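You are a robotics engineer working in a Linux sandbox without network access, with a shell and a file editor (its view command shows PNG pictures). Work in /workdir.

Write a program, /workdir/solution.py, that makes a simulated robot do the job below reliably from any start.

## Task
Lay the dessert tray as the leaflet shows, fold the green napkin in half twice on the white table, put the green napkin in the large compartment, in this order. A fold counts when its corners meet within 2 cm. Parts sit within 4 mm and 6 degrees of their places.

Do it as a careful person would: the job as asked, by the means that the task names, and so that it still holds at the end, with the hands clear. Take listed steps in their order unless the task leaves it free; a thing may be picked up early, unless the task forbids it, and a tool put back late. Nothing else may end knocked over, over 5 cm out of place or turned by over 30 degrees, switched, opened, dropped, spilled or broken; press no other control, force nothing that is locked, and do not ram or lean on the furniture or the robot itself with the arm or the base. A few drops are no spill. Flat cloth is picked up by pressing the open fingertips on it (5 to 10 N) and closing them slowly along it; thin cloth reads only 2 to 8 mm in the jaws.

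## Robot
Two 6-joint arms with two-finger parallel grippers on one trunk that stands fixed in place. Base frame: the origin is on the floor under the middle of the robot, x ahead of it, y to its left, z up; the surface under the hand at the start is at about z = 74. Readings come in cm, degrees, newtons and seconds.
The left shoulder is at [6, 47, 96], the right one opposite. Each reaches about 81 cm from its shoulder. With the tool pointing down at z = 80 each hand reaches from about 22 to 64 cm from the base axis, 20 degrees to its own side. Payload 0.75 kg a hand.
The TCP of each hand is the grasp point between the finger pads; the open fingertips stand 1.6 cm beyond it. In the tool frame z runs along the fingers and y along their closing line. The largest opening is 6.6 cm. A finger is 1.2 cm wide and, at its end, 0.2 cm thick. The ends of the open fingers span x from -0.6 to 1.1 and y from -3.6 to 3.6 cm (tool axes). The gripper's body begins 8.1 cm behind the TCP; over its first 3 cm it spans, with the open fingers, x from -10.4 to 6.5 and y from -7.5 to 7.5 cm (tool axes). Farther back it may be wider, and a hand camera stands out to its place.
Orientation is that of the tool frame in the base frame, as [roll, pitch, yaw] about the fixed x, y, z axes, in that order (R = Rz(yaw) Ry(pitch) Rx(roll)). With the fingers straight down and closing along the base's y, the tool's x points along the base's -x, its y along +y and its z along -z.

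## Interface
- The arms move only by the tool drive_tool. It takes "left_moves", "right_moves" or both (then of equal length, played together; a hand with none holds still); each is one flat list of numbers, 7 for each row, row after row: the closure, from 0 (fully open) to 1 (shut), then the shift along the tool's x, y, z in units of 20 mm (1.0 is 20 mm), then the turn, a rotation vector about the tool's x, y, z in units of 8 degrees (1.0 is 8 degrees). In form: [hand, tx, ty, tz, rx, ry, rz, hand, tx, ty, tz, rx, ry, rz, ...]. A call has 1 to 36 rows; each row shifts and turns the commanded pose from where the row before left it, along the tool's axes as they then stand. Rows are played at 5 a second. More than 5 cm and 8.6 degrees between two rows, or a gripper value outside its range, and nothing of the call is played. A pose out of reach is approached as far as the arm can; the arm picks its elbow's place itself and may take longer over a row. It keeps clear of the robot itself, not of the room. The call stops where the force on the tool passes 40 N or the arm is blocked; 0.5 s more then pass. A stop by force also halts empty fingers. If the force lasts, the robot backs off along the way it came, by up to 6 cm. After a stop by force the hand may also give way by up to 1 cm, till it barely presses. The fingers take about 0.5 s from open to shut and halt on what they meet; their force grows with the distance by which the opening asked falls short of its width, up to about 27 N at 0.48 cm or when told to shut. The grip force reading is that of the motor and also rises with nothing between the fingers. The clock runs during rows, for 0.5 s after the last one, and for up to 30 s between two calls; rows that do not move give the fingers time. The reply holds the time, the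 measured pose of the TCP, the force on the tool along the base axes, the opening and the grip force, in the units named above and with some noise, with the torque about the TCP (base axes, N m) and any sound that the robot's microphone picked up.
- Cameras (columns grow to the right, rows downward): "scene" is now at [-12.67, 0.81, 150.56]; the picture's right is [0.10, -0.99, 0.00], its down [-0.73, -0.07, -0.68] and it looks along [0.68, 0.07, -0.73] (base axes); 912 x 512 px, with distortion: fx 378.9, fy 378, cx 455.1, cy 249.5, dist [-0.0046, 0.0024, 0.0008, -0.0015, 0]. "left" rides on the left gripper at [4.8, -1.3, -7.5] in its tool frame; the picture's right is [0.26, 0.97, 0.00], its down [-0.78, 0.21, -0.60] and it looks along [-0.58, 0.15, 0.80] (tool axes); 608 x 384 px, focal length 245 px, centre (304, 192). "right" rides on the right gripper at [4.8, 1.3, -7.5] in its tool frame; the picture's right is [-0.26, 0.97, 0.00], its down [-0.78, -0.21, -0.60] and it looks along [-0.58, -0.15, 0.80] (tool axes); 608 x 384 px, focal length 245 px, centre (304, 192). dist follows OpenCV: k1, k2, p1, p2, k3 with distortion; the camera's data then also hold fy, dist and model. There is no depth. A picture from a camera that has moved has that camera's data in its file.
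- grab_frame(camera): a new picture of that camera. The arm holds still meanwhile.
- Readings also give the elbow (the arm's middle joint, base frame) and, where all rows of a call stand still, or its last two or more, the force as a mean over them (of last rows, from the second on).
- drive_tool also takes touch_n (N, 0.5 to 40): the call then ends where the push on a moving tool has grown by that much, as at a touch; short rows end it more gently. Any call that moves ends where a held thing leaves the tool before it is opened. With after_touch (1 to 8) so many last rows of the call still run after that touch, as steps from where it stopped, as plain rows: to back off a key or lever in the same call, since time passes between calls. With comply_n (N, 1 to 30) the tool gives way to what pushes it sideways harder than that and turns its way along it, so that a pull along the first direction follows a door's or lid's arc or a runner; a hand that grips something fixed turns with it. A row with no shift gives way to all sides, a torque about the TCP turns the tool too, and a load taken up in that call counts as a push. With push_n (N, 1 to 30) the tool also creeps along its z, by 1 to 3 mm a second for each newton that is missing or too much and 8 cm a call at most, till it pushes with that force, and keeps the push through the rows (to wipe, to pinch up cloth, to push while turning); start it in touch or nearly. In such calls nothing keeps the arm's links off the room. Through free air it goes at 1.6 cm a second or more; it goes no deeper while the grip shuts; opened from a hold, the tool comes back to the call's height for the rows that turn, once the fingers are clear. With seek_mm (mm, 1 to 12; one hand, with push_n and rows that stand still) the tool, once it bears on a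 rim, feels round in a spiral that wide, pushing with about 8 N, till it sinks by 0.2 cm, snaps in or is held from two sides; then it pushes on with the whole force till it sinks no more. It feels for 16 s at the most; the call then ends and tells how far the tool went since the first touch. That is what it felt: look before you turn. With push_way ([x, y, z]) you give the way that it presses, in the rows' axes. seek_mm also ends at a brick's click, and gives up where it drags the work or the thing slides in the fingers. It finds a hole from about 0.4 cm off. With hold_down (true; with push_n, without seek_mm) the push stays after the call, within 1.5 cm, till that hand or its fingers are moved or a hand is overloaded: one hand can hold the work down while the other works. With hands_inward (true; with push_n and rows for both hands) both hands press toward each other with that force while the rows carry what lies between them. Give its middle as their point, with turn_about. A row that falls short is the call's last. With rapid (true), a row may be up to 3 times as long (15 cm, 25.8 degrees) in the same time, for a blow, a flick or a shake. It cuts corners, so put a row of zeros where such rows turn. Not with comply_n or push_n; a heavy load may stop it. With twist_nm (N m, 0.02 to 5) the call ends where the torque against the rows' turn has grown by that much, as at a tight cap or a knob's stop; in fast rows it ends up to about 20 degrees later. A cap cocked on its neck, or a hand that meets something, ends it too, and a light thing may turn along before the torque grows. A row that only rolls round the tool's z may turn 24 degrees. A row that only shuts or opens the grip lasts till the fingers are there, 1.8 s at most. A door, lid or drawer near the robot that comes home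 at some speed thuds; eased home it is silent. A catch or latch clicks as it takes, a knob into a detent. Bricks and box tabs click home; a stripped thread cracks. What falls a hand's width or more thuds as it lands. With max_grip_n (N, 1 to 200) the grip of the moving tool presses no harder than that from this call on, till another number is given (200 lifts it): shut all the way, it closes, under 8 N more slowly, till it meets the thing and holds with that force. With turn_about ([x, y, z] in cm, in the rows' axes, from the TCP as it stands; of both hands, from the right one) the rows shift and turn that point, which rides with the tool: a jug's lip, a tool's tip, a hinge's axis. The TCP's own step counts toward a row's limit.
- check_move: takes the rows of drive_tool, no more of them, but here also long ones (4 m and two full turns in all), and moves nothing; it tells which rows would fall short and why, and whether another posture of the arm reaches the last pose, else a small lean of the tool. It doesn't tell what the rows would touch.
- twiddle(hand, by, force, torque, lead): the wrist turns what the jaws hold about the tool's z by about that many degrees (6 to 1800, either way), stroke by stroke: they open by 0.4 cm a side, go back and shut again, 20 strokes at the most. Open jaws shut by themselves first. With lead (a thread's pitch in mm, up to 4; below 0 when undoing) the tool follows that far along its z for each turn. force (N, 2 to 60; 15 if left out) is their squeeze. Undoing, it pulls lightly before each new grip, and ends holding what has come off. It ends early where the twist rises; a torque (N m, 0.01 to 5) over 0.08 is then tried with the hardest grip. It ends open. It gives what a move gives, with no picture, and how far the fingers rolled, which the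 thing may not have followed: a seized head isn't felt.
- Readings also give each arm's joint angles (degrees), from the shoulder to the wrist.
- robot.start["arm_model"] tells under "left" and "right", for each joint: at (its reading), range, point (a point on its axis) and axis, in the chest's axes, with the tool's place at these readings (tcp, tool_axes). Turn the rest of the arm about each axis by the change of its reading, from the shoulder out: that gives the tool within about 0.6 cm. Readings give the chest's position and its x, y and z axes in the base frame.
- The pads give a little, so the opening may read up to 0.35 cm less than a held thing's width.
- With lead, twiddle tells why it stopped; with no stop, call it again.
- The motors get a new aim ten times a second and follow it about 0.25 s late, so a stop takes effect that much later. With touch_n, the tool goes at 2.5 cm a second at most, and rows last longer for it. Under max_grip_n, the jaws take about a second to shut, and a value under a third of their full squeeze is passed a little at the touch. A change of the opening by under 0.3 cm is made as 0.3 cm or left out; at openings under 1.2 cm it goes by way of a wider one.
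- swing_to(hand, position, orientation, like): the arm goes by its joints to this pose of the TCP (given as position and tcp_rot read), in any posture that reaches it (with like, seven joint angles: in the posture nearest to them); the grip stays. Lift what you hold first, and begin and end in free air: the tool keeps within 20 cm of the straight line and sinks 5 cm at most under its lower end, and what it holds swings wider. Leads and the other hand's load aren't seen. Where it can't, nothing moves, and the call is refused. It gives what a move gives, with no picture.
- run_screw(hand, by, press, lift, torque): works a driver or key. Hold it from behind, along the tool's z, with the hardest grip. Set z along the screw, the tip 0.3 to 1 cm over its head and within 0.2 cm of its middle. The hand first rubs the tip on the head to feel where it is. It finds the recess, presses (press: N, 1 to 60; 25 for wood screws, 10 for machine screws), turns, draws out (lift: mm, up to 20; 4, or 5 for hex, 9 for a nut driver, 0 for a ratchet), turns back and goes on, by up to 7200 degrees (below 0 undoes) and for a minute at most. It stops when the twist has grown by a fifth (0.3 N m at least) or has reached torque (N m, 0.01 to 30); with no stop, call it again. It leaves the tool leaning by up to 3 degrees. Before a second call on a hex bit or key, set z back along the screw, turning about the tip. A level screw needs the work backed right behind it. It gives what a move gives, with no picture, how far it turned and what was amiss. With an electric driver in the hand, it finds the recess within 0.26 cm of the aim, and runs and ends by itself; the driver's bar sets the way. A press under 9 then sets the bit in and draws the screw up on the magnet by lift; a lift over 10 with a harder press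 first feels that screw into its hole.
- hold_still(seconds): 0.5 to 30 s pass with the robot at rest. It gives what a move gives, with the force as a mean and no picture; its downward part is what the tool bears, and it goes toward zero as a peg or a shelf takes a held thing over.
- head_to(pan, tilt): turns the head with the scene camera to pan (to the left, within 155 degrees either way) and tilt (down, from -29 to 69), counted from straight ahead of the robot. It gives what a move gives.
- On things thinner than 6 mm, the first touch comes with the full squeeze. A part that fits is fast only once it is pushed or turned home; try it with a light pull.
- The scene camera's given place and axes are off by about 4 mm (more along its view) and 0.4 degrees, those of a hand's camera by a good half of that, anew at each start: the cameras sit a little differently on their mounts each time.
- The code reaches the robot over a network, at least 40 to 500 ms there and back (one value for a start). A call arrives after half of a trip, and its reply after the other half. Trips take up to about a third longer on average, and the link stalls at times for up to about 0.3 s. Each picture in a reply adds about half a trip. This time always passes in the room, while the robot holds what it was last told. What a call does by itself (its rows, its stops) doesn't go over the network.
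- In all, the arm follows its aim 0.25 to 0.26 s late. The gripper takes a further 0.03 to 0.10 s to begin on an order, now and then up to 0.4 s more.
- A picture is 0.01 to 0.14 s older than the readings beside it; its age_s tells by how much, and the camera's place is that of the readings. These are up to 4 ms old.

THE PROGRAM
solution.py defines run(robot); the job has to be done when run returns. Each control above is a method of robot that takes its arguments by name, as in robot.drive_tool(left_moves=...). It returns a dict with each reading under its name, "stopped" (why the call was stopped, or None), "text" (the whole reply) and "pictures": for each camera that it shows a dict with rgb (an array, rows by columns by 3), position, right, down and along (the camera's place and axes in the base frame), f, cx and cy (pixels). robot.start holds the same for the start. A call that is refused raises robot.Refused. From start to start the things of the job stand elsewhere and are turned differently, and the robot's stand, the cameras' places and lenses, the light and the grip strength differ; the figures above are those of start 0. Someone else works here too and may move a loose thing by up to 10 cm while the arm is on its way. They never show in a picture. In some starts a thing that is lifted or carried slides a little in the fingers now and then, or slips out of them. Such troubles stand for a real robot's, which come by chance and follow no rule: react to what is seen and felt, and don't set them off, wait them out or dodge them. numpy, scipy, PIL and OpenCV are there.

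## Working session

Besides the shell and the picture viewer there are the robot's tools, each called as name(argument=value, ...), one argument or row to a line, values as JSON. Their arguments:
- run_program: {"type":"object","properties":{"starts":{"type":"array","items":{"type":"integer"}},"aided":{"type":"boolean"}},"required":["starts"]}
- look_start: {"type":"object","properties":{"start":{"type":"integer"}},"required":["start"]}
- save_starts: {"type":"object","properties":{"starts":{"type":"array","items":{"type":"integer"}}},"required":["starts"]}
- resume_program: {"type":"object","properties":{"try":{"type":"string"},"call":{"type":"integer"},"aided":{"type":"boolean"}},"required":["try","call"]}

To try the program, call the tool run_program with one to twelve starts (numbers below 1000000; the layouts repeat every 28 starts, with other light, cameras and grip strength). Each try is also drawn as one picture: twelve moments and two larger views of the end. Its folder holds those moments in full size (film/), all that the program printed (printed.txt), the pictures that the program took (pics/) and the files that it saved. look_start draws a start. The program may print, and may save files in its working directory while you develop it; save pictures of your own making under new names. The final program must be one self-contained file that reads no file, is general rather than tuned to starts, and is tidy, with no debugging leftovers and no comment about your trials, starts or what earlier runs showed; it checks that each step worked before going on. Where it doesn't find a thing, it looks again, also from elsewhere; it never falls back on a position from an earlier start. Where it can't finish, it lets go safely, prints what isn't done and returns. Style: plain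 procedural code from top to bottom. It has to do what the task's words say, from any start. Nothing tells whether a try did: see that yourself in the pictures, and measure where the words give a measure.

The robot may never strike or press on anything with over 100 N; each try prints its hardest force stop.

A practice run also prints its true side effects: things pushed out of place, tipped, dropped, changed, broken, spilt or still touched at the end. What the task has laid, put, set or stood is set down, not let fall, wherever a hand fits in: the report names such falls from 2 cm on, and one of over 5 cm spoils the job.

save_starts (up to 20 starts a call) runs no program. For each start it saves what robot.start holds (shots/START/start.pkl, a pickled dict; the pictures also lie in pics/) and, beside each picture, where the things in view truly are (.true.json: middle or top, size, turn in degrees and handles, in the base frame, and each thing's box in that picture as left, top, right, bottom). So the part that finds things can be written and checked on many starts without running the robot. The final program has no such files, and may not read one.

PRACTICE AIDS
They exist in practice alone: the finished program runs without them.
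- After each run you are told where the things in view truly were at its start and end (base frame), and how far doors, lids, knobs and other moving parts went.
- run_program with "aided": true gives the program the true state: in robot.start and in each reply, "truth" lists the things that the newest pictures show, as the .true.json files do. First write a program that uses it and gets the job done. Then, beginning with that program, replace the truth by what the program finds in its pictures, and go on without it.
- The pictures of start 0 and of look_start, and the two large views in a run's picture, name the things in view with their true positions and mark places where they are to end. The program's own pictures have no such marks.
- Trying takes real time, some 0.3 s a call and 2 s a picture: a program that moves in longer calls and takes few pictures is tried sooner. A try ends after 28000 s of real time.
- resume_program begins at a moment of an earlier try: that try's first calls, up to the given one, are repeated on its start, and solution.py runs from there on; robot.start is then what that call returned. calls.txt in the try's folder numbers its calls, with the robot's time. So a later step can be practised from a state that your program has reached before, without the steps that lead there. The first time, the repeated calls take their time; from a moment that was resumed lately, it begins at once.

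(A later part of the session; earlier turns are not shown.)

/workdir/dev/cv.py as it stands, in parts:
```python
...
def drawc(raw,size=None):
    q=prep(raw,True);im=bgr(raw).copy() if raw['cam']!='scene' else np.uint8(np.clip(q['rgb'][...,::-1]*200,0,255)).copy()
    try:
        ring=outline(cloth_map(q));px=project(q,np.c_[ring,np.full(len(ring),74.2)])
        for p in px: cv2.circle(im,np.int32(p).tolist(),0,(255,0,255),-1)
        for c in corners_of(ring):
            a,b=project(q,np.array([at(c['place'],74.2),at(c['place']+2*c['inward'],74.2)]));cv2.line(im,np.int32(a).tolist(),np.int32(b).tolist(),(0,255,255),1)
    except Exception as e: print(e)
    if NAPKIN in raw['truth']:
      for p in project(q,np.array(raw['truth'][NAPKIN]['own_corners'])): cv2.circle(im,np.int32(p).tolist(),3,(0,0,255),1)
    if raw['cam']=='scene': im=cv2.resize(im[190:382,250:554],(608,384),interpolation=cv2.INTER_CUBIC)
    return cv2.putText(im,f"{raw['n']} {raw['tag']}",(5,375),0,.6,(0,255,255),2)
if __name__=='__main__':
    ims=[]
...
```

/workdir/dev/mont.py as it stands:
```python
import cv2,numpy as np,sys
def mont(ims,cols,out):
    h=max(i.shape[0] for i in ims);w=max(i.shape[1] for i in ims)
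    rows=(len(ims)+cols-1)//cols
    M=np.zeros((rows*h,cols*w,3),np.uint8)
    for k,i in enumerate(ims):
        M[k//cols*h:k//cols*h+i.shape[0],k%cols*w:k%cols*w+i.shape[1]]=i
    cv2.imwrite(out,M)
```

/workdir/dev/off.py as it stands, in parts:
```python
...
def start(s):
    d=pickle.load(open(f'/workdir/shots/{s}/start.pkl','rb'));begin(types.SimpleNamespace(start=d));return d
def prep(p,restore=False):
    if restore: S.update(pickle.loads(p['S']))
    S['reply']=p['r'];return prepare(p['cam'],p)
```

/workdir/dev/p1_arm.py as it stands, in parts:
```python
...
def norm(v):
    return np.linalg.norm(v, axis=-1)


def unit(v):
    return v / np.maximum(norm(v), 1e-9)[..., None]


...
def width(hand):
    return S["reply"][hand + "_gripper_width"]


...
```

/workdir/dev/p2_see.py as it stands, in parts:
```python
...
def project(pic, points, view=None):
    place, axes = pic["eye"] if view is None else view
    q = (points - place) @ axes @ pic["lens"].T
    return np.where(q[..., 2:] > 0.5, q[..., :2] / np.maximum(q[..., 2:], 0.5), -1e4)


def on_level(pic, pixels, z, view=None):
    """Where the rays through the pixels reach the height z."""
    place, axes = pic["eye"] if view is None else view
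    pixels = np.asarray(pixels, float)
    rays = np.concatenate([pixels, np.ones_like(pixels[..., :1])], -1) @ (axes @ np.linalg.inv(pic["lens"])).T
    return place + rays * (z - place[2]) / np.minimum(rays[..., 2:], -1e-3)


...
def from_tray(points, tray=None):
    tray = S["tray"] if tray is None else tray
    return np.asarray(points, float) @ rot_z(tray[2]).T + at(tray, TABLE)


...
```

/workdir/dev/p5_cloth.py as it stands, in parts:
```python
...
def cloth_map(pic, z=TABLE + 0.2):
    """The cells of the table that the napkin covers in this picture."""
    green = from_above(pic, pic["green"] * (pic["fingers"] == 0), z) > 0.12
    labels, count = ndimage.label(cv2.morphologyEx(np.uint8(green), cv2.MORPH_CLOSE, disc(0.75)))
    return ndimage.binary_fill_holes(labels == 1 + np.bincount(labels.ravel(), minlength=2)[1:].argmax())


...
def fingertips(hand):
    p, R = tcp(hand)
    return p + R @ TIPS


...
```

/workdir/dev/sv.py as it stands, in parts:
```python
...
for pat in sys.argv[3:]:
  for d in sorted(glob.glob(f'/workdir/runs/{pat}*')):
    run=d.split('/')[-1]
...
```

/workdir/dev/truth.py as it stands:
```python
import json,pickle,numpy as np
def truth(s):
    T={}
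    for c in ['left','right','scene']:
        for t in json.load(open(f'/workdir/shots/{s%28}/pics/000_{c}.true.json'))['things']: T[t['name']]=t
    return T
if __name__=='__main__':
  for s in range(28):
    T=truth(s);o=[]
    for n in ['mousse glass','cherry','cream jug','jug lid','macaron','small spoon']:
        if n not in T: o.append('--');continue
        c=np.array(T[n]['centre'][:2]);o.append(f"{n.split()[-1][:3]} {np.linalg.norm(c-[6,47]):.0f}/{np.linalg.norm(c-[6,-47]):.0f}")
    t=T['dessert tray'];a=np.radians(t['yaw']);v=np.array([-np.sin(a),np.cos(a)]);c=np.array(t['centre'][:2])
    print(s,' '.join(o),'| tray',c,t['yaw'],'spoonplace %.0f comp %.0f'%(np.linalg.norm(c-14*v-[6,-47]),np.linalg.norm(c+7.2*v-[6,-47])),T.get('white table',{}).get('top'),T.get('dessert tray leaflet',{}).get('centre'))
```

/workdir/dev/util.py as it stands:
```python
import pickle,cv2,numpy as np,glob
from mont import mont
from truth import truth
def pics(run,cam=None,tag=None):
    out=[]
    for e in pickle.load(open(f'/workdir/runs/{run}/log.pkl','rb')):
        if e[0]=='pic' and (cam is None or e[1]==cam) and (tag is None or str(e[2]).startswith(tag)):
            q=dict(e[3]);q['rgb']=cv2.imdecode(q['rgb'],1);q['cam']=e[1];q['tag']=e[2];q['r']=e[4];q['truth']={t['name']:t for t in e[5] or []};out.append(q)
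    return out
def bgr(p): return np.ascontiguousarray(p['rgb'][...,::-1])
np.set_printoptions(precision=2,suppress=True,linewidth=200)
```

View /workdir/dev/a.png

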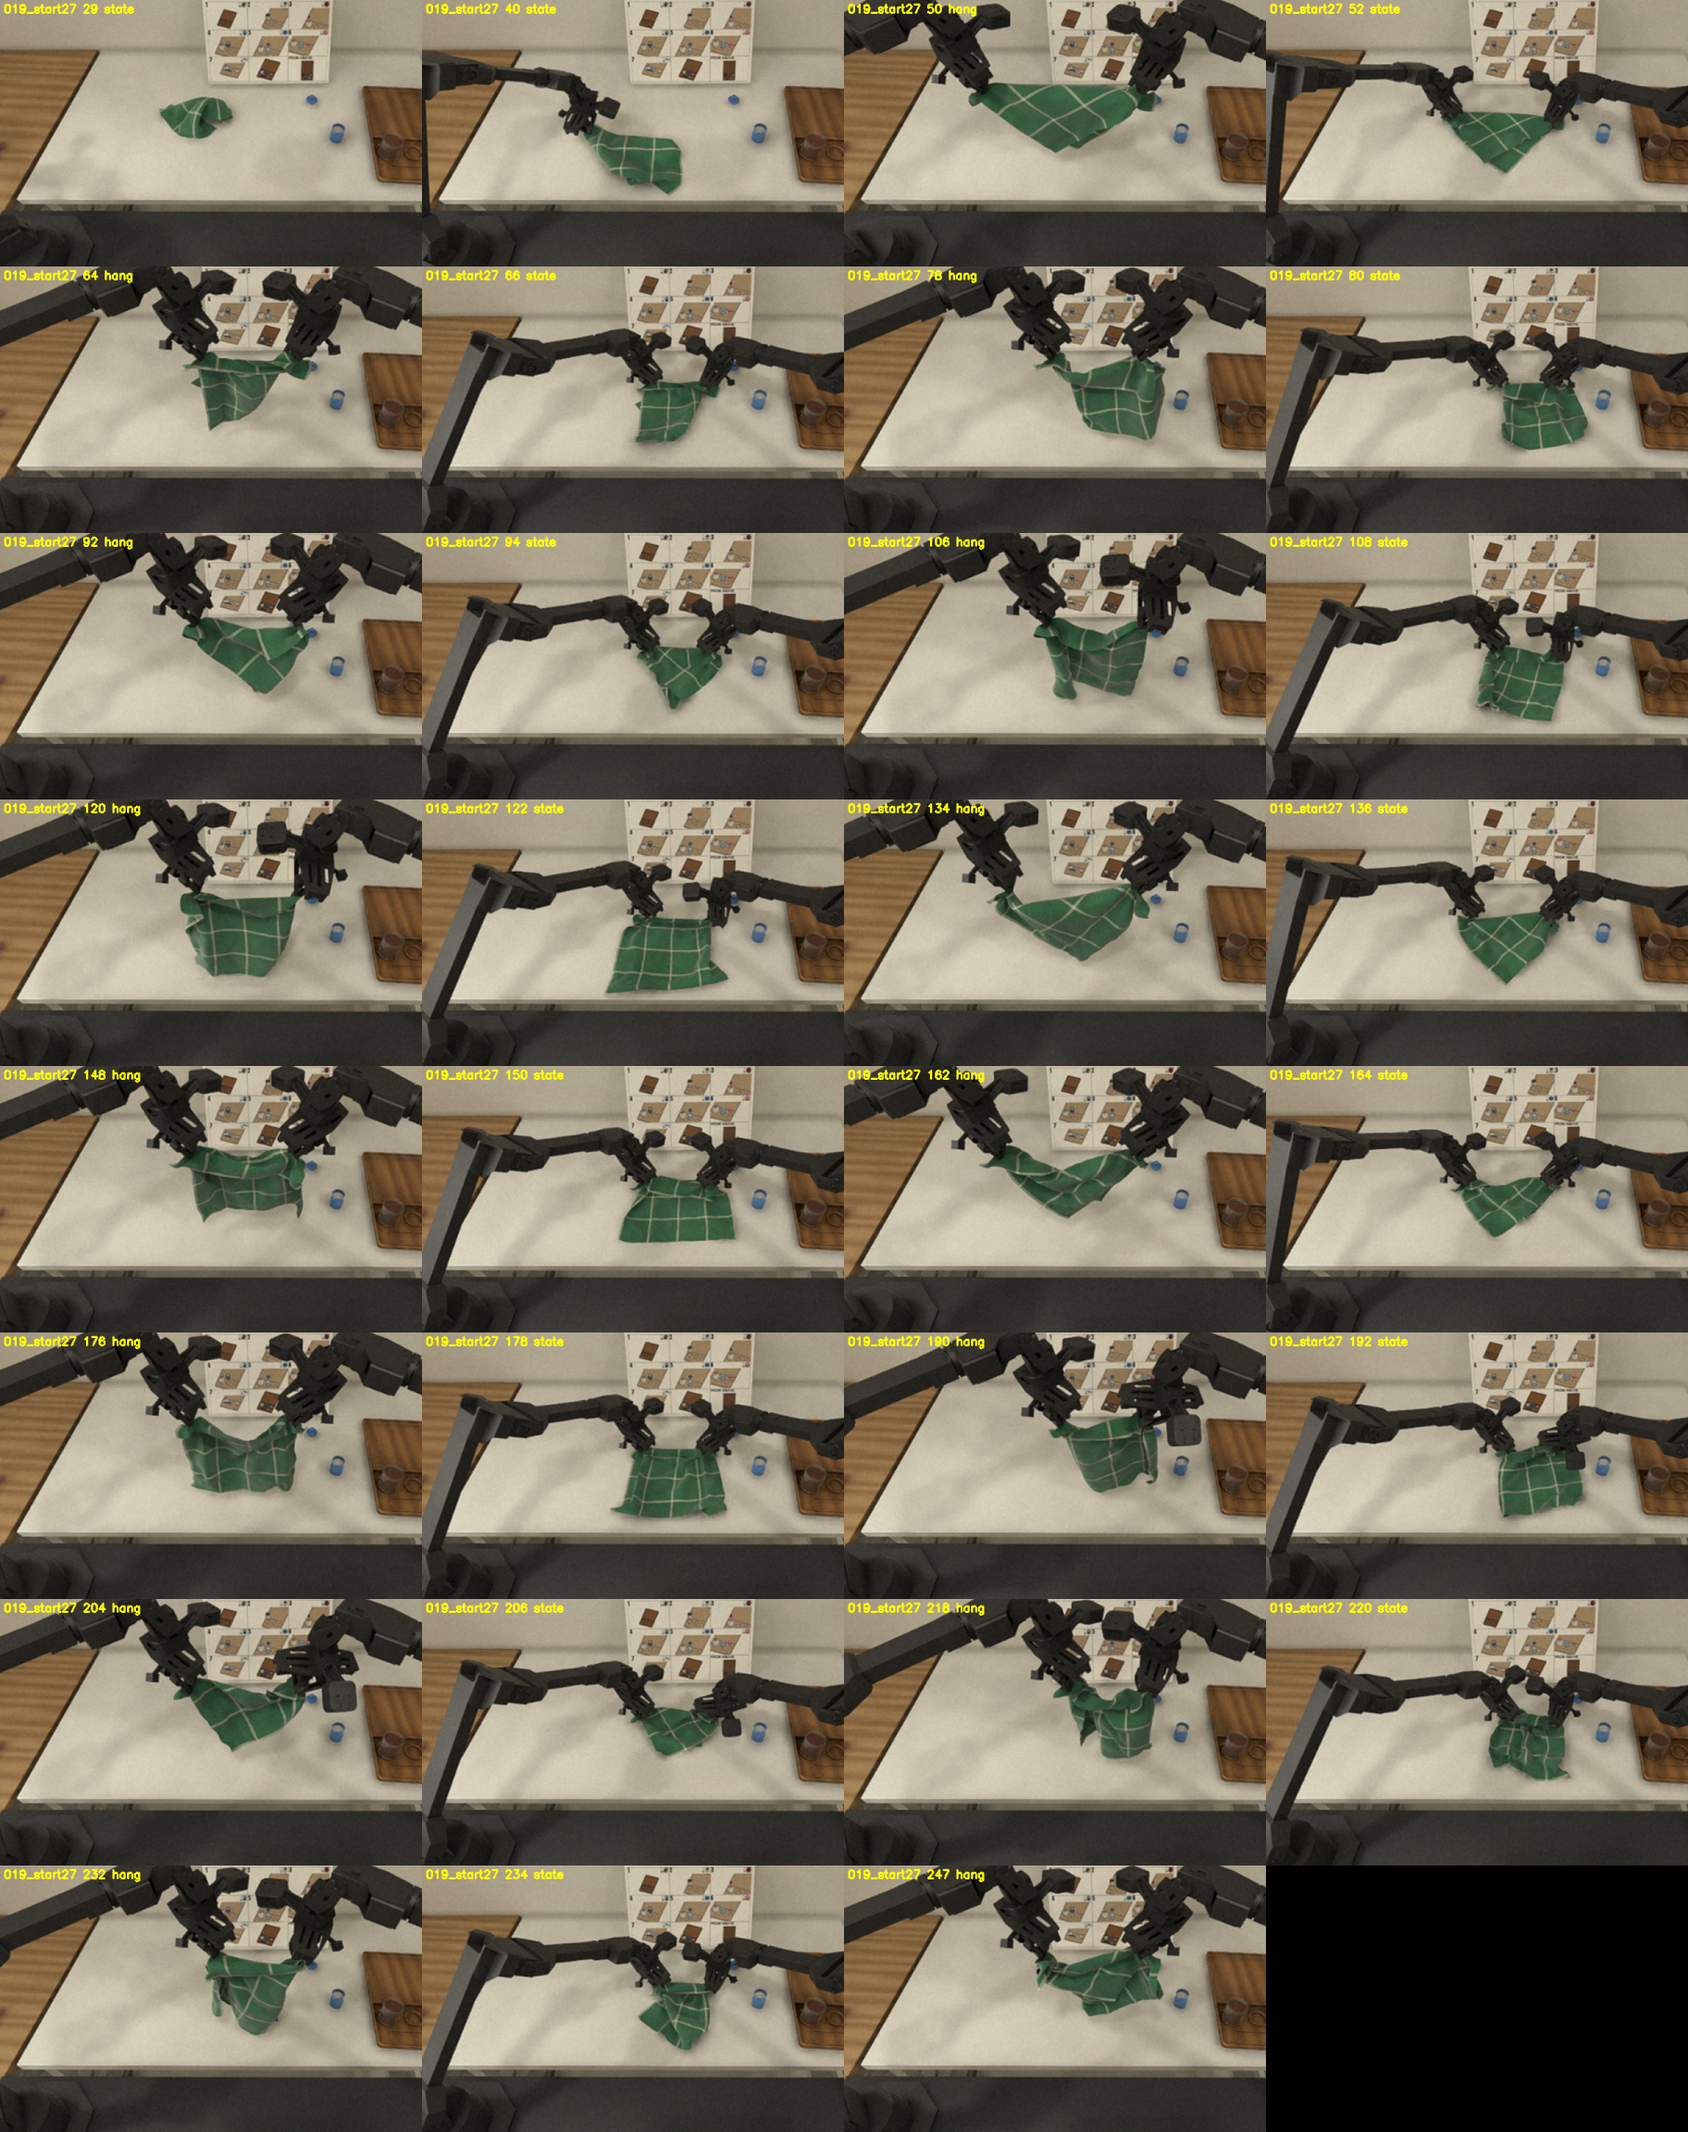

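```bash
cd /workdir/dev; cat > sv2.py <<'E'
"""sv2.py tags first count runs...: one row of small scene crops per run"""
from util import *
import sys
tags=sys.argv[1].split(',');a,n=int(sys.argv[2]),int(sys.argv[3]);ims=[];w=min(1900//n,420);h=w*3//4
for pat in sys.argv[4:]:
  for d in sorted(glob.glob(f'/workdir/runs/{pat}*')):
    run=d.split('/')[-1]
    P=[p for p in pics(run) if p['cam']=='scene' and any(str(p['tag']).startswith(t) for t in tags)]
    P=P[a:][:n]
    row=[cv2.putText(cv2.resize(bgr(p)[180:390,270:550],(w,h),interpolation=cv2.INTER_CUBIC),f"{run[9:]}:{p['n']} {p['tag']}",(3,14),0,.5,(0,255,255),2) for p in P]
    ims+=row+[np.zeros((h,w,3),np.uint8)]*(n-len(row))
mont(ims,n,'a.png')
E
python sv2.py state 1 6 019_start2 019_start3 019_start10 019_start13 019_start19; pip list 2>/dev/null | head -30
```

```text
(no output)
```

View /workdir/dev/a.png

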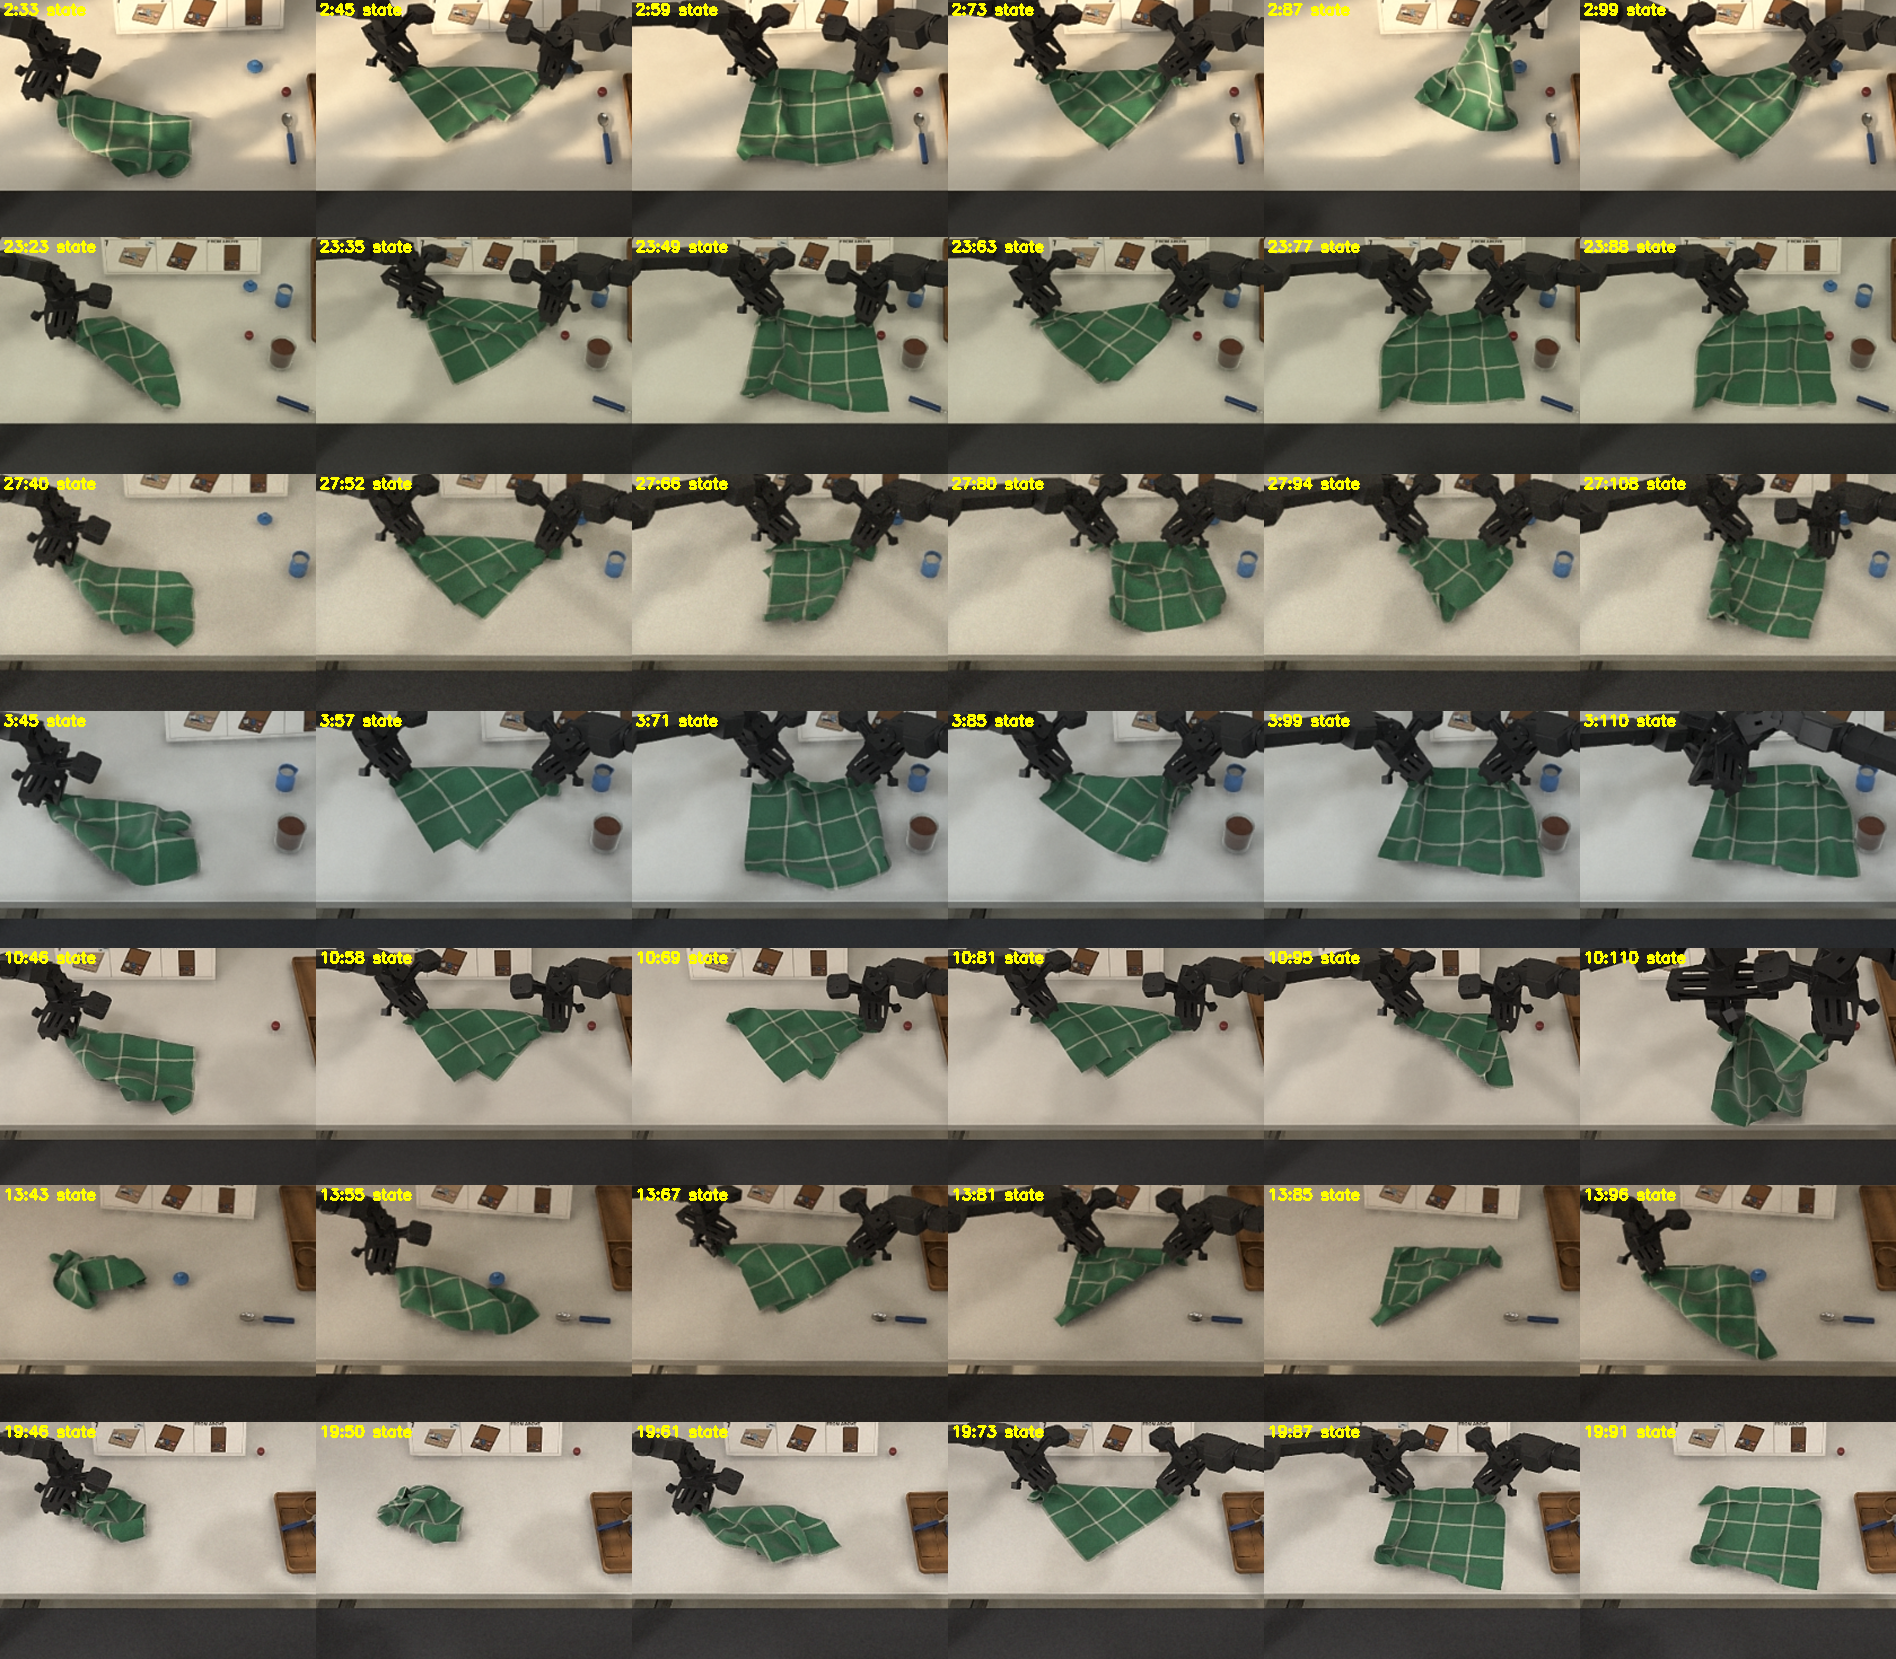

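```bash
cd /workdir/dev; cat off.py util.py; sed -n 1,120p p2_see.py
```

```text
"""offline helpers"""
import devrun,types,os
from util import *
G=devrun.load(*[p for p in ['p1_arm','p2_see','p3_parts','p4_lay','p5_cloth','p6_run'] if os.path.exists(f'/workdir/dev/{p}.py')]);globals().update({k:v for k,v in G.items() if not k.startswith('__')})
def start(s):
    d=pickle.load(open(f'/workdir/shots/{s}/start.pkl','rb'));begin(types.SimpleNamespace(start=d));return d
def prep(p,restore=False):
    if restore: S.update(pickle.loads(p['S']))
    S['reply']=p['r'];return prepare(p['cam'],p)
import pickle,cv2,numpy as np,glob
from mont import mont
from truth import truth
def pics(run,cam=None,tag=None):
    out=[]
    for e in pickle.load(open(f'/workdir/runs/{run}/log.pkl','rb')):
        if e[0]=='pic' and (cam is None or e[1]==cam) and (tag is None or str(e[2]).startswith(tag)):
            q=dict(e[3]);q['rgb']=cv2.imdecode(q['rgb'],1);q['cam']=e[1];q['tag']=e[2];q['r']=e[4];q['truth']={t['name']:t for t in e[5] or []};out.append(q)
    return out
def bgr(p): return np.ascontiguousarray(p['rgb'][...,::-1])
np.set_printoptions(precision=2,suppress=True,linewidth=200)
# ---------------------------------------------------------------- pictures

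# A finger's two outline edges, from its tip backward: tool x, distance from the gripping face, tool z.
FINGER_EDGES = np.array([[[0.854, 0.174, 1.6], [1.457, 1.478, -1.4]],
                         [[-0.102, -0.007, 1.6], [-1.161, 0.284, -1.4]]])


def given_axes(shot):
    u, _, v = np.linalg.svd(np.column_stack([shot["right"], shot["down"], shot["along"]]))
    return u @ v


def prepare(camera, shot):
    """A picture without distortion and colour cast, in which the table's brightness is about 1."""
    lens = np.array([[shot["f"], 0, shot["cx"] - 0.5], [0, shot.get("fy", shot["f"]), shot["cy"] - 0.5],
                     [0, 0, 1]])
    rgb = np.asarray(shot["rgb"], np.float32)
    if shot.get("dist") is not None:
        maps = cv2.initUndistortRectifyMap(lens, np.array(shot["dist"], float), None, lens,
                                           rgb.shape[1::-1], cv2.CV_32FC1)
        rgb = np.clip(cv2.remap(rgb, *maps, cv2.INTER_CUBIC, borderMode=cv2.BORDER_REPLICATE), 0, 255)
    rgb = cv2.GaussianBlur(rgb, (0, 0), 0.7)
    some = rgb[::4, ::4].reshape(-1, 3)
    pale = some[(some.min(1) > 0.62 * some.max(1)) & (some[:, 1] > 80) & (some.max(1) < 250)]
    if len(pale) > 300:
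        S["white"][camera] = np.median(pale[pale[:, 1] >= np.median(pale[:, 1])], axis=0)
    rgb = rgb / S["white"][camera]
    red, green, blue = np.moveaxis(np.log(rgb + 0.06), 2, 0)
    pic = {"camera": camera, "lens": lens, "rgb": rgb, "light": rgb @ np.float32([0.3, 0.6, 0.1]),
           "warm": red - blue, "rosy": red + blue - 2 * green, "green": green - np.maximum(red, blue - 0.1),
           "given": (np.array(shot["position"], float), given_axes(shot))}
    pic["vivid"], pic["hue"] = cv2.cartToPolar(pic["warm"], pic["rosy"], angleInDegrees=True)
    pic["wood"] = ((pic["warm"] > 0.2) & (green - blue > 0.07) & (pic["light"] < 0.45 + pic["warm"])).astype(np.float32)
    pic["fingers"] = np.zeros(rgb.shape[:2], np.float32)
    if camera in SIDE:
        offset, turn = S["mount"][camera]
        R = pic["given"][1] @ turn.T
        pic["joints"], pic["gap"] = inverse(camera, pic["given"][0] - R @ offset, R), width(camera)
        for side in (-1, 1):
            (a, a2), (b, b2) = project(pic, finger_edges(pic, side), mount(camera, S["error"][camera]))
            wedge = np.int32([a + 900 * unit(a2 - a), a, b, b + 900 * unit(b2 - b)])
            cv2.fillPoly(pic["fingers"], [wedge], 1.0)
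            cv2.line(pic["fingers"], np.int32(a + 165 * unit(a2 - a)).tolist(), wedge[0].tolist(), 1.0, 60)
        pic["fingers"] = cv2.dilate(pic["fingers"], np.ones((5, 5)))
    pic["eye"] = eye(pic, S["error"][camera])
    return pic


def look(camera):
    return prepare(camera, S["robot"].grab_frame(camera=camera)["pictures"][camera])


def mount(hand, error):
    """A hand camera's true place and axes in its tool frame."""
    offset, turn = S["mount"][hand]
    return offset + error[6:9], rot_vec(error[9:12]) @ turn


def eye(pic, error):
    """The true place and axes of the camera that took the picture."""
    if pic["camera"] not in SIDE:
        return pic["given"][0] + error[:3], rot_vec(error[3:]) @ pic["given"][1]
    p, R = forward(pic["camera"], pic["joints"] + error[:6])
    offset, turn = mount(pic["camera"], error)
    return p + R @ offset, R @ turn


def project(pic, points, view=None):
    place, axes = pic["eye"] if view is None else view
    q = (points - place) @ axes @ pic["lens"].T
    return np.where(q[..., 2:] > 0.5, q[..., :2] / np.maximum(q[..., 2:], 0.5), -1e4)


def on_level(pic, pixels, z, view=None):
    """Where the rays through the pixels reach the height z."""
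    place, axes = pic["eye"] if view is None else view
    pixels = np.asarray(pixels, float)
    rays = np.concatenate([pixels, np.ones_like(pixels[..., :1])], -1) @ (axes @ np.linalg.inv(pic["lens"])).T
    return place + rays * (z - place[2]) / np.minimum(rays[..., 2:], -1e-3)


def sample(layer, pixels, outside=0.0):
    return ndimage.map_coordinates(layer, [pixels[..., 1], pixels[..., 0]], order=1, cval=outside)


def across(pic, points, along, outward, view=None):
    """Pixels of points on an edge, the edge's outward normals there and the pixels to a cm outward."""
    pixels = project(pic, points, view)
    run = unit(project(pic, points + 0.05 * along, view) - pixels)
    normals = np.stack([run[:, 1], -run[:, 0]], 1)
    scale = np.sum((project(pic, points + 0.05 * outward, view) - pixels) * normals, 1) / 0.05
    return pixels, normals * np.sign(scale)[:, None], abs(scale)


def snap(pixels, normals, reach, response, least):
    """Shift each pixel along its normal to where response(pixels) peaks; also which of them found one."""
    steps = np.arange(-reach, reach + 0.1, 0.5)
    values = response(pixels[:, None] + steps[:, None] * normals[:, None])
    best, each = values.argmax(1), np.arange(len(pixels))
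    k = np.clip(best, 1, len(steps) - 2)
    before, peak, after = values[each, k - 1], values[each, k], values[each, k + 1]
    shift = steps[k] + np.clip(0.25 * (before - after) / np.minimum(before + after - 2 * peak, -1e-6), -1, 1)
    return pixels + shift[:, None] * normals, (k == best) & (peak > least)


def finger_edges(pic, side):
    return (FINGER_EDGES + [0, pic["gap"] / 2, 0]) * [1, side, 1]


def match_fingers(pics, reach=18):
    """Points on the fingers' edges (tool frame), with the pixels and normals at which they are seen."""
    pic, light = pics[0], np.mean([p["light"] for p in pics], axis=0)
    points, along, outward = [], [], []
    for side in (-1, 1):
        edges = finger_edges(pic, side)
        for edge, other in (edges, edges[::-1]):
            for t in np.linspace(0.1, 0.9, 6):
                points.append(edge[0] + t * (edge[1] - edge[0]))
                along.append(edge[1] - edge[0])
                outward.append(edge[1] - other[1])
```

```bash
cd /workdir/dev; cat > top.py <<'E'
"""top.py run n n run n..: rectified top views (x up, y left), 10 px/cm, truth corners in red"""
from off import *
import sys
def topview(raw,k=10,half=23,centre=None):
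    q=prep(raw,True);C=np.array(raw['truth'][NAPKIN]['own_corners']) if NAPKIN in raw['truth'] else None
    m=centre if centre is not None else (np.array(raw['truth'][NAPKIN]['centre'][:2]) if C is not None else MAP_XY[cloth_map(q)].mean(0))
    u=np.arange(half,-half,-1/k);P=np.stack([*np.meshgrid(m[0]+u,m[1]+u,indexing='ij'),np.full((len(u),)*2,74.2)],-1)
    px=project(q,P).astype(np.float32);im=cv2.remap(np.uint8(np.clip(q['rgb'][...,::-1]*220,0,255)),px[...,0],px[...,1],cv2.INTER_CUBIC)
    to=lambda p:(int(round((half-p[1]+m[1])*k)),int(round((half-p[0]+m[0])*k)))
    if C is not None:
        for i,c in enumerate(C): c2=on_level(q,project(q,c),74.2);cv2.circle(im,to(c2),3,(0,0,255),1);cv2.putText(im,str(i),to(c2),0,.5,(0,0,255),1)
    return cv2.putText(im,f"{raw['n']} {raw['tag']}",(3,15),0,.55,(255,0,0),2),to,q
if __name__=='__main__':
    ims=[]
    for a in sys.argv[1:]:
        if '_' in a: P={p['n']:p for p in pics(a)};continue
        ims.append(topview(P[min(k for k in P if k>=int(a))])[0])
    mont(ims,min(4,len(ims)),'a.png')
E
python top.py 019_start3 99 019_start23 77 019_start27 122 150 019_start12 64 019_start19 91 019_start2 59 196
python - <<'E'
from util import *
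for d in sorted(glob.glob('/workdir/runs/019*')):
    L=[]
    for p in pics(d.split('/')[-1],'scene','state'):
        C=np.array(p['truth']['green napkin']['own_corners']);L+=[np.linalg.norm(C[i]-C[i-1]) for i in range(4) if max(C[i,2],C[i-1,2])<74.8]
    print(d[-11:],np.sort(L)[-4:])
print(p['truth']['green napkin'])
E
```

```text
019_start10 [29.74 30.31 30.32 30.96]
019_start12 [23.17 23.17 28.02 28.34]
019_start13 [24.   26.01 26.43 31.41]
019_start19 [22.27 23.4  23.48 24.65]
/019_start2 [25.87 26.31 27.55 30.42]
019_start23 [28.61 28.64 29.94 30.54]
019_start27 [27.75 27.93 28.91 32.67]
/019_start3 [29.98 31.7  31.84 32.09]
{'name': 'green napkin', 'centre': [49.4, 4.3, 74.8], 'corners': [[33.4, 19.3, 74.1], [38.6, -9.6, 74.7], [56.9, -7.1, 74.9], [60.3, 17.5, 75.8]], 'top_z': 77.8, 'own_corners': [[51.8, -8.0, 77.1], [38.6, -9.6, 74.7], [33.4, 19.3, 74.1], [57.7, 17.3, 77.2]], 'lies_open': 0.58}
```

View /workdir/dev/a.png

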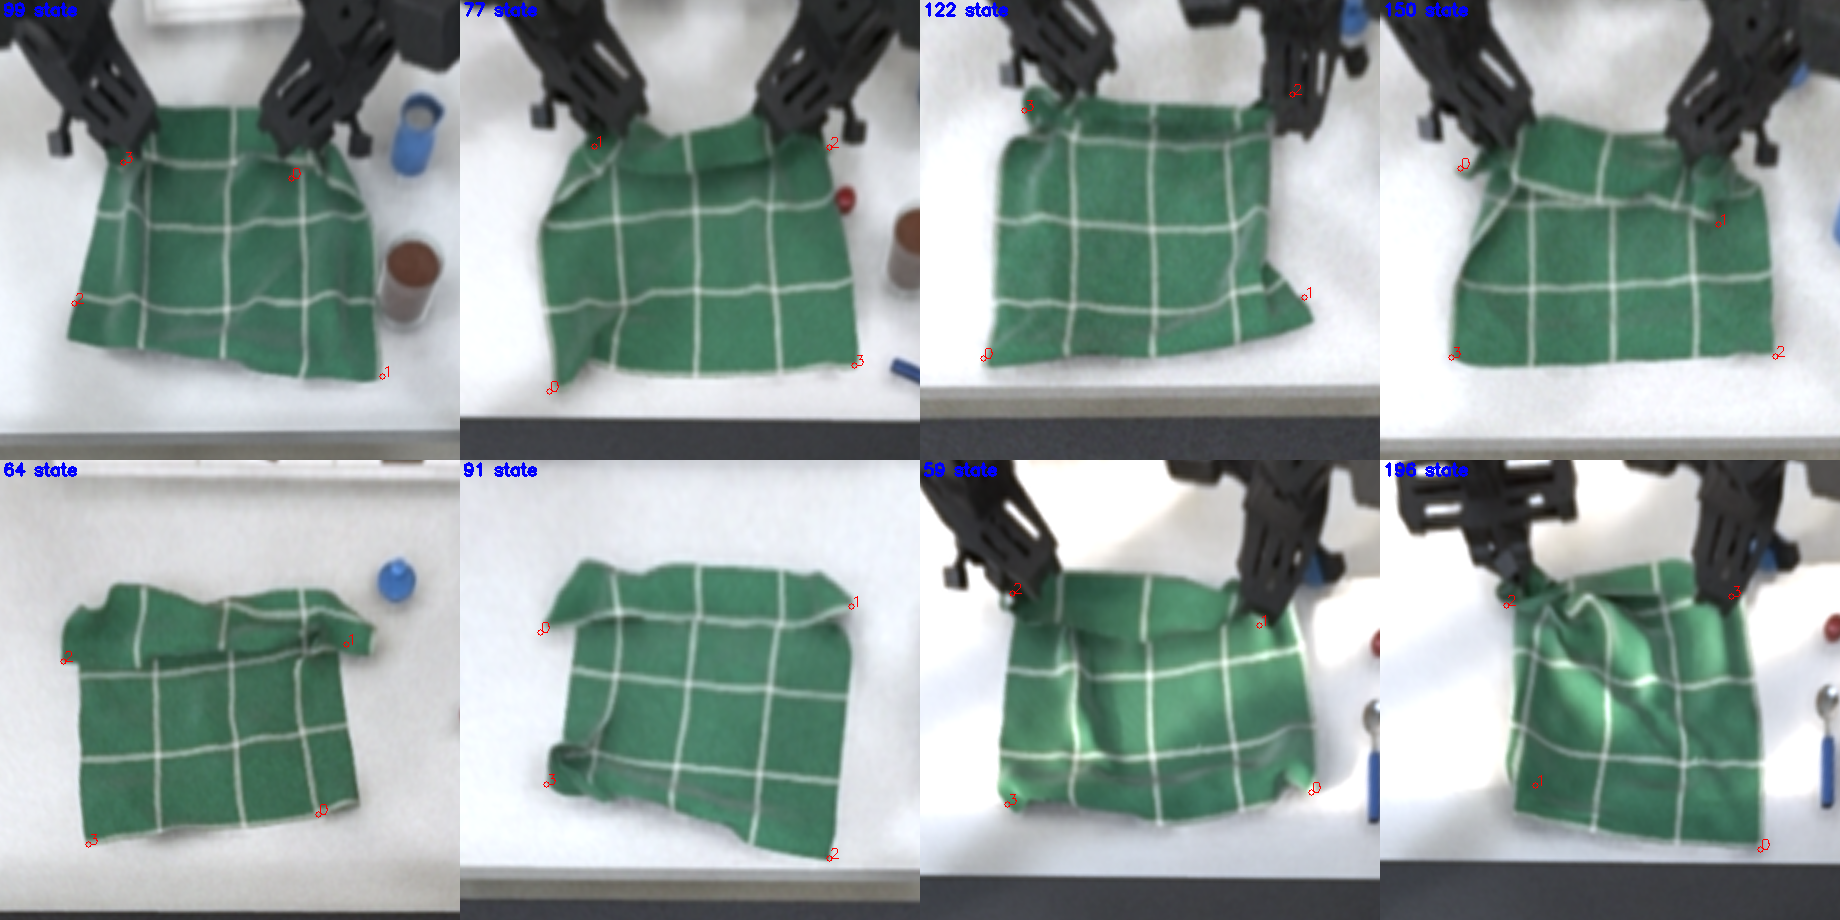

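```bash
cd /workdir/dev; cat > t20.py <<'E'
from off import *
for d in sorted(glob.glob('/workdir/runs/019*')):
    run=d.split('/')[-1];P=pics(run)
    for i,p in enumerate(P):
        if p['tag']=='pressed' and i+1<len(P) and P[i+1]['tag']=='hang':
            S.update(pickle.loads(p['S']));S['reply']=p['r'];h=p['cam'];t=fingertips(h);R=tcp(h)[1];y=unit(R[:2,1]);F=np.array([[y[1],-y[0]],y]).T
            C=np.array(p['truth'][NAPKIN]['own_corners']);near=[k for k in range(4) if norm(C[k]-t)<9]
            if len(near)>1:
                q=P[i+1];S['reply']=q['r'];t2=fingertips(h);D=np.array(q['truth'][NAPKIN]['own_corners'])
                print(run[9:],p['n'],h,'z%.2f'%(t[2]-74),'w',width(h),[(((C[k]-t)[:2]@F).round(1).tolist(),round(float(C[k,2]-74),1),'->',round(float(norm(D[k]-t2)),1)) for k in near])
E
python t20.py
```

```text
10 51 right z0.34 w 0.22 [([2.2, 1.0], 0.1, '->', 24.3), ([-3.9, 3.7], 0.1, '->', 6.4)]
13 74 left z0.08 w 0.28 [([-2.3, -0.7], 0.3, '->', 2.6), ([-2.0, 2.9], 0.7, '->', 2.5)]
13 115 left z0.17 w 0.28 [([-3.4, -1.3], 0.1, '->', 3.4), ([-3.8, -1.6], 1.2, '->', 3.7)]
13 156 left z0.09 w 0.25 [([-4.3, -0.6], 0.1, '->', 4.2), ([-0.5, -3.8], 0.1, '->', 1.5)]
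13 197 left z0.05 w 0.28 [([0.5, 1.0], 0.1, '->', 0.7), ([-3.6, -0.5], 0.1, '->', 3.6)]
19 80 left z0.22 w 0.19 [([-4.4, 0.5], 0.7, '->', 5.0), ([1.2, -5.2], 0.0, '->', 37.4)]
2 38 right z-0.04 w 0.19 [([8.4, 0.1], 0.1, '->', 24.2), ([-2.9, 3.2], 0.8, '->', 3.2)]
2 80 left z0.08 w 0.0 [([5.9, -1.9], 0.6, '->', 32.0), ([-4.3, 0.2], 0.8, '->', 30.4)]
2 106 right z0.03 w 0.19 [([7.4, -0.4], 0.3, '->', 33.8), ([-3.4, 4.0], 0.1, '->', 3.8)]
23 70 left z0.08 w 0.18 [([-0.7, 2.6], 1.9, '->', 2.9), ([5.2, -6.2], 0.1, '->', 35.3)]
23 180 left z0.23 w 0.18 [([5.8, -4.6], 0.6, '->', 16.2), ([-1.7, -0.4], 0.9, '->', 8.6)]
23 194 right z0.36 w 0.18 [([5.8, -6.4], 0.0, '->', 34.9), ([-1.1, 4.6], 0.1, '->', 2.6)]
27 45 right z0.49 w 0.23 [([2.5, 4.2], 0.1, '->', 26.8), ([-5.2, 1.1], 0.4, '->', 5.1)]
27 59 left z0.10 w 0.2 [([-4.9, 0.2], 0.1, '->', 4.6), ([-0.6, 5.5], 0.6, '->', 9.9)]
27 101 right z0.45 w 1.06 [([-3.4, 3.7], 1.1, '->', 30.9), ([-2.7, -0.0], 1.3, '->', 2.7)]
27 143 left z0.12 w 0.2 [([-3.9, 0.8], 0.1, '->', 3.5), ([2.3, -0.6], 1.4, '->', 33.1)]
27 213 right z0.58 w 0.17 [([-1.2, 4.4], 2.2, '->', 5.3), ([-3.7, -7.7], 0.1, '->', 30.2)]
3 50 right z0.07 w 0.16 [([3.0, 1.9], 0.1, '->', 26.2), ([-3.9, 0.8], 1.0, '->', 4.2)]
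3 64 left z0.16 w 0.16 [([-4.0, -1.5], 0.2, '->', 35.3), ([-2.8, 6.7], 0.1, '->', 5.4)]
```

```bash
cd /workdir/dev; cat > t21.py <<'E'
from off import *
for s in range(28):
    T=truth(s);start(s);t=T[TRAY];S['tray']=np.r_[t['centre'][:2],t['yaw']]
    c=np.array([from_tray([a*11.5,b*18.7,0])[:2] for a in(-1,1) for b in(-1,1)]);c=c[np.argsort(-c[:,1])][:2]
    tb=T.get('white table');lf=T.get('dessert tray leaflet')
    print(s,tb and tb['centre'][0],c[np.argsort(c[:,0])].round().tolist(),'leaf',lf and lf['centre'][:2])
E
python t21.py; sed -n 1,135p p4_lay.py; grep -n "CELL\b.*=\|MAP_ORIGIN =\|MAP_XY =\|def from_above" -A1 p*.py | head -20
```

```text
# ---------------------------------------------------------------- room for the hands

class Unfinished(Exception):
    """A step of the job that could not be done."""


def disc(radius):
    return cv2.getStructuringElement(cv2.MORPH_ELLIPSE, (2 * int(round(radius / CELL)) + 1,) * 2)


def on_map(layer, points):
    cells = np.clip(np.round((points[..., :2] - MAP_ORIGIN) / CELL), 0, np.array(MAP_XY.shape[:2]) - 1).astype(int)
    return layer[cells[..., 0], cells[..., 1]]


def spine(name, pose):
    """The points round which a part's radius sweeps its footprint."""
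    return pose[0] + np.outer(np.arange(-5, 6) if name == SPOON else [0], pose[1][:, 0])


def relief(without=None):
    """A map of how high things stand."""
    local = in_tray(np.dstack([MAP_XY, MAP_XY[..., 0]]))[..., :2]
    inside = (TRAY_HALF - abs(local)).min(-1)
    top = np.where((inside > 0.9) & (abs(local[..., 1] + 3.8) > 0.4), TRAY_FLOOR, 2.0) * (inside > 0)
    for name, pose in S["parts"].items():
        for point in spine(name, pose) if name != without else []:
            covered = norm(MAP_XY - point[:2]) < PARTS[name]["radius"]
            top[covered] = np.maximum(top[covered], point[2] + PARTS[name]["height"] - TABLE)
            if name == GLASS:
                top[norm(MAP_XY - point[:2]) < 2.55] -= 1.05
    if without != NAPKIN:
        top = np.maximum(top, np.minimum(1.5 * CELL * ndimage.distance_transform_edt(S["napkin"]), 6))
    local = (MAP_XY - S["leaflet"][:2]) @ rot_z(S["leaflet"][2])[:2, :2]
    top = np.maximum(top, np.clip(1.9 * (local[..., 0] + 1.5), 0, 27) * (abs(local[..., 1]) < 22))
    return np.float32(TABLE + np.where(MAP_XY[..., 0] < 19, 10, top))


def hand_points(opening):
    """Points on the fingers, the camera and the gripper's body (tool frame); the fingertips come first."""
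    points = []
    for back in (0, 1, 2, 3, 4.5, 6, 8):
        thick, broad = min(0.2 + 0.43 * back, 2.3), min(0.5 + 0.28 * back, 2.4)
        points += [(0.25 + x, s * (opening / 2 + y), TIP - back)
                   for x in (-broad, 0, broad) for y in (0, thick) for s in (-1, 1)]
    points += [(x, y, -7.2) for x in (3.5, 6.5) for y in (-3, 0, 3)]
    points += [(x, y, -8.1) for x in (-3, 0, 3) for y in np.linspace(-7.5, 7.5, 7)]
    points += [(x, y, z) for x in (-10.4, -7, 4) for y in (-3, 0, 3) for z in (-8.1, -12, -16)]
    return np.array(points)


def within_reach(hand, p, R):
    """The pose, drawn back as far as the arm's length and the leaflet demand."""
    for _ in range(40):
        body = p + hand_points(OPENING) @ R.T
        if inverse(hand, p, R)[2] < 42:
            p = p - 0.5 * unit(at(p - 20 * R[:, 2] - shoulder(hand), 0))
        elif (before_leaflet(body) + 0.5 * np.minimum(body[:, 2] - TABLE, 30)).min() < 2.5:
            p = p - [0.5, 0, 0]
        else:
            break
    return p, R


def travel(goals, over=TABLE + 12, alone=True):
    """Take empty hands to their poses above all that stands on the table; the other hand makes way."""
    park(*[hand for hand in SIDE if alone and hand not in goals])
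    routes = {}
    for hand, (p, R) in goals.items():
        p0, R0 = tcp(hand)
        height = over if norm(p - p0) > 2 or norm(turn_of(R0.T @ R)) > 10 else 0
        routes[hand] = [within_reach(hand, at(q, max(q[2], height)), Q) if height else (q, Q)
                        for q, Q in [(p0, R0)] + way(hand, p, R)] + [(p, R)]
    for _ in range(3):
        if not move(routes, step=3.5, rest=1):
            return
        routes = {hand: way(hand, *routes[hand][-2]) + routes[hand][-1:] for hand in routes}
    raise Unfinished("an arm is blocked")


# ---------------------------------------------------------------- looking round

def napkin_mask(pic):
    mask = ndimage.binary_closing((pic["green"] > 0.1) & (pic["fingers"] == 0), iterations=3)
    labels, count = ndimage.label(mask)
    if count == 0:
        return mask
    return ndimage.binary_fill_holes(labels == 1 + np.bincount(labels.ravel())[1:].argmax())


def overview(pan=0.0):
    """A scene picture with both hands out of the way."""
    park(*SIDE)
    if S.get("pan") != pan:
        S["pan"], S["reply"] = pan, S["robot"].head_to(pan=pan, tilt=50)
    return look("scene")


def move_tray(tray):
    """Note the tray's new place, to which what stands on it has gone along."""
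    for name, (p, R) in S["parts"].items():
        if on_tray(p):
            S["parts"][name] = from_tray(in_tray(p), tray), rot_z(tray[2] - S["tray"][2]) @ R
    S["tray"] = tray


def take_stock(names, pan=0.0):
    """Find the tray, the napkin and these parts anew with the scene camera; returns the parts that were seen."""
    pic = overview(pan)
    tray, leaflet = find_tray(pic), find_leaflet(pic)
    if tray is not None and norm(from_tray(TRAY_POINTS, tray) - from_tray(TRAY_POINTS)).max() > 1:
        move_tray(tray)
    if leaflet is not None:
        S["leaflet"] = leaflet
    S["napkin"] = from_above(pic, napkin_mask(pic), TABLE + 0.5) > 0.5
    found = find_parts(pic, names)
    S["parts"].update(found)
    S["spout seen"] = False
    return found


def viewpoint(hand, target, R, distance):
    """The TCP's place from which the hand's camera sees the target just above the fingertips."""
    return target - R @ (S["mount"][hand][0] + distance * np.array([-0.4, 0.11 * SIDE[hand], 0.91]))


def survey():
    """Find the tray, calibrate the robot on views of it, and find the other things."""
    for pan in (0.0, -15.0, -30.0, 15.0):
        pics = [overview(pan)]
        S["tray"], S["leaflet"] = find_tray(pics[0]), find_leaflet(pics[0])
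        if S["tray"] is not None and S["leaflet"] is not None:
            break
    else:
        raise Unfinished("the tray or the leaflet is nowhere to be seen")
p2_see.py:226:CELL = 0.25                                     # cm to a cell of the maps of the table
p2_see.py:227:MAP_ORIGIN = np.array([15.0, -75.0])
p2_see.py:228:MAP_XY = MAP_ORIGIN + CELL * np.stack(np.mgrid[:340, :620], -1)
p2_see.py-229-
--
p2_see.py:231:def from_above(pic, layer, z, outside=0.0):
p2_see.py-232-    """A layer of the picture as a map of the level z; rows run along x, columns along y."""
--
p4_lay.py:203:    room = CELL * ndimage.distance_transform_edt((relief(without=name) == TABLE) & (MAP_XY[..., 0] > S["edge"] + 1))
p4_lay.py-204-    spots = [at(spot, TABLE) for spot in MAP_XY[48:150:16, 200:380:16].reshape(-1, 2)
--
p5_cloth.py:20:    ring = MAP_ORIGIN + CELL * max(rings, key=len)[:, 0, ::-1]
p5_cloth.py-21-    ring = ndimage.gaussian_filter1d(ring, 1.2, axis=0, mode="wrap")
--
p5_cloth.py:23:    return np.stack([np.interp(np.arange(0, length[-1], CELL), length, c, period=length[-1]) for c in ring.T], 1)
p5_cloth.py-24-Traceback (most recent call last):
  File "/workdir/dev/t21.py", line 6, in <module>
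    print(s,tb and tb['centre'][0],c[np.argsort(c[:,0])].round().tolist(),'leaf',lf and lf['centre'][:2])
                   ~~^^^^^^^^^^
KeyError: 'centre'
```

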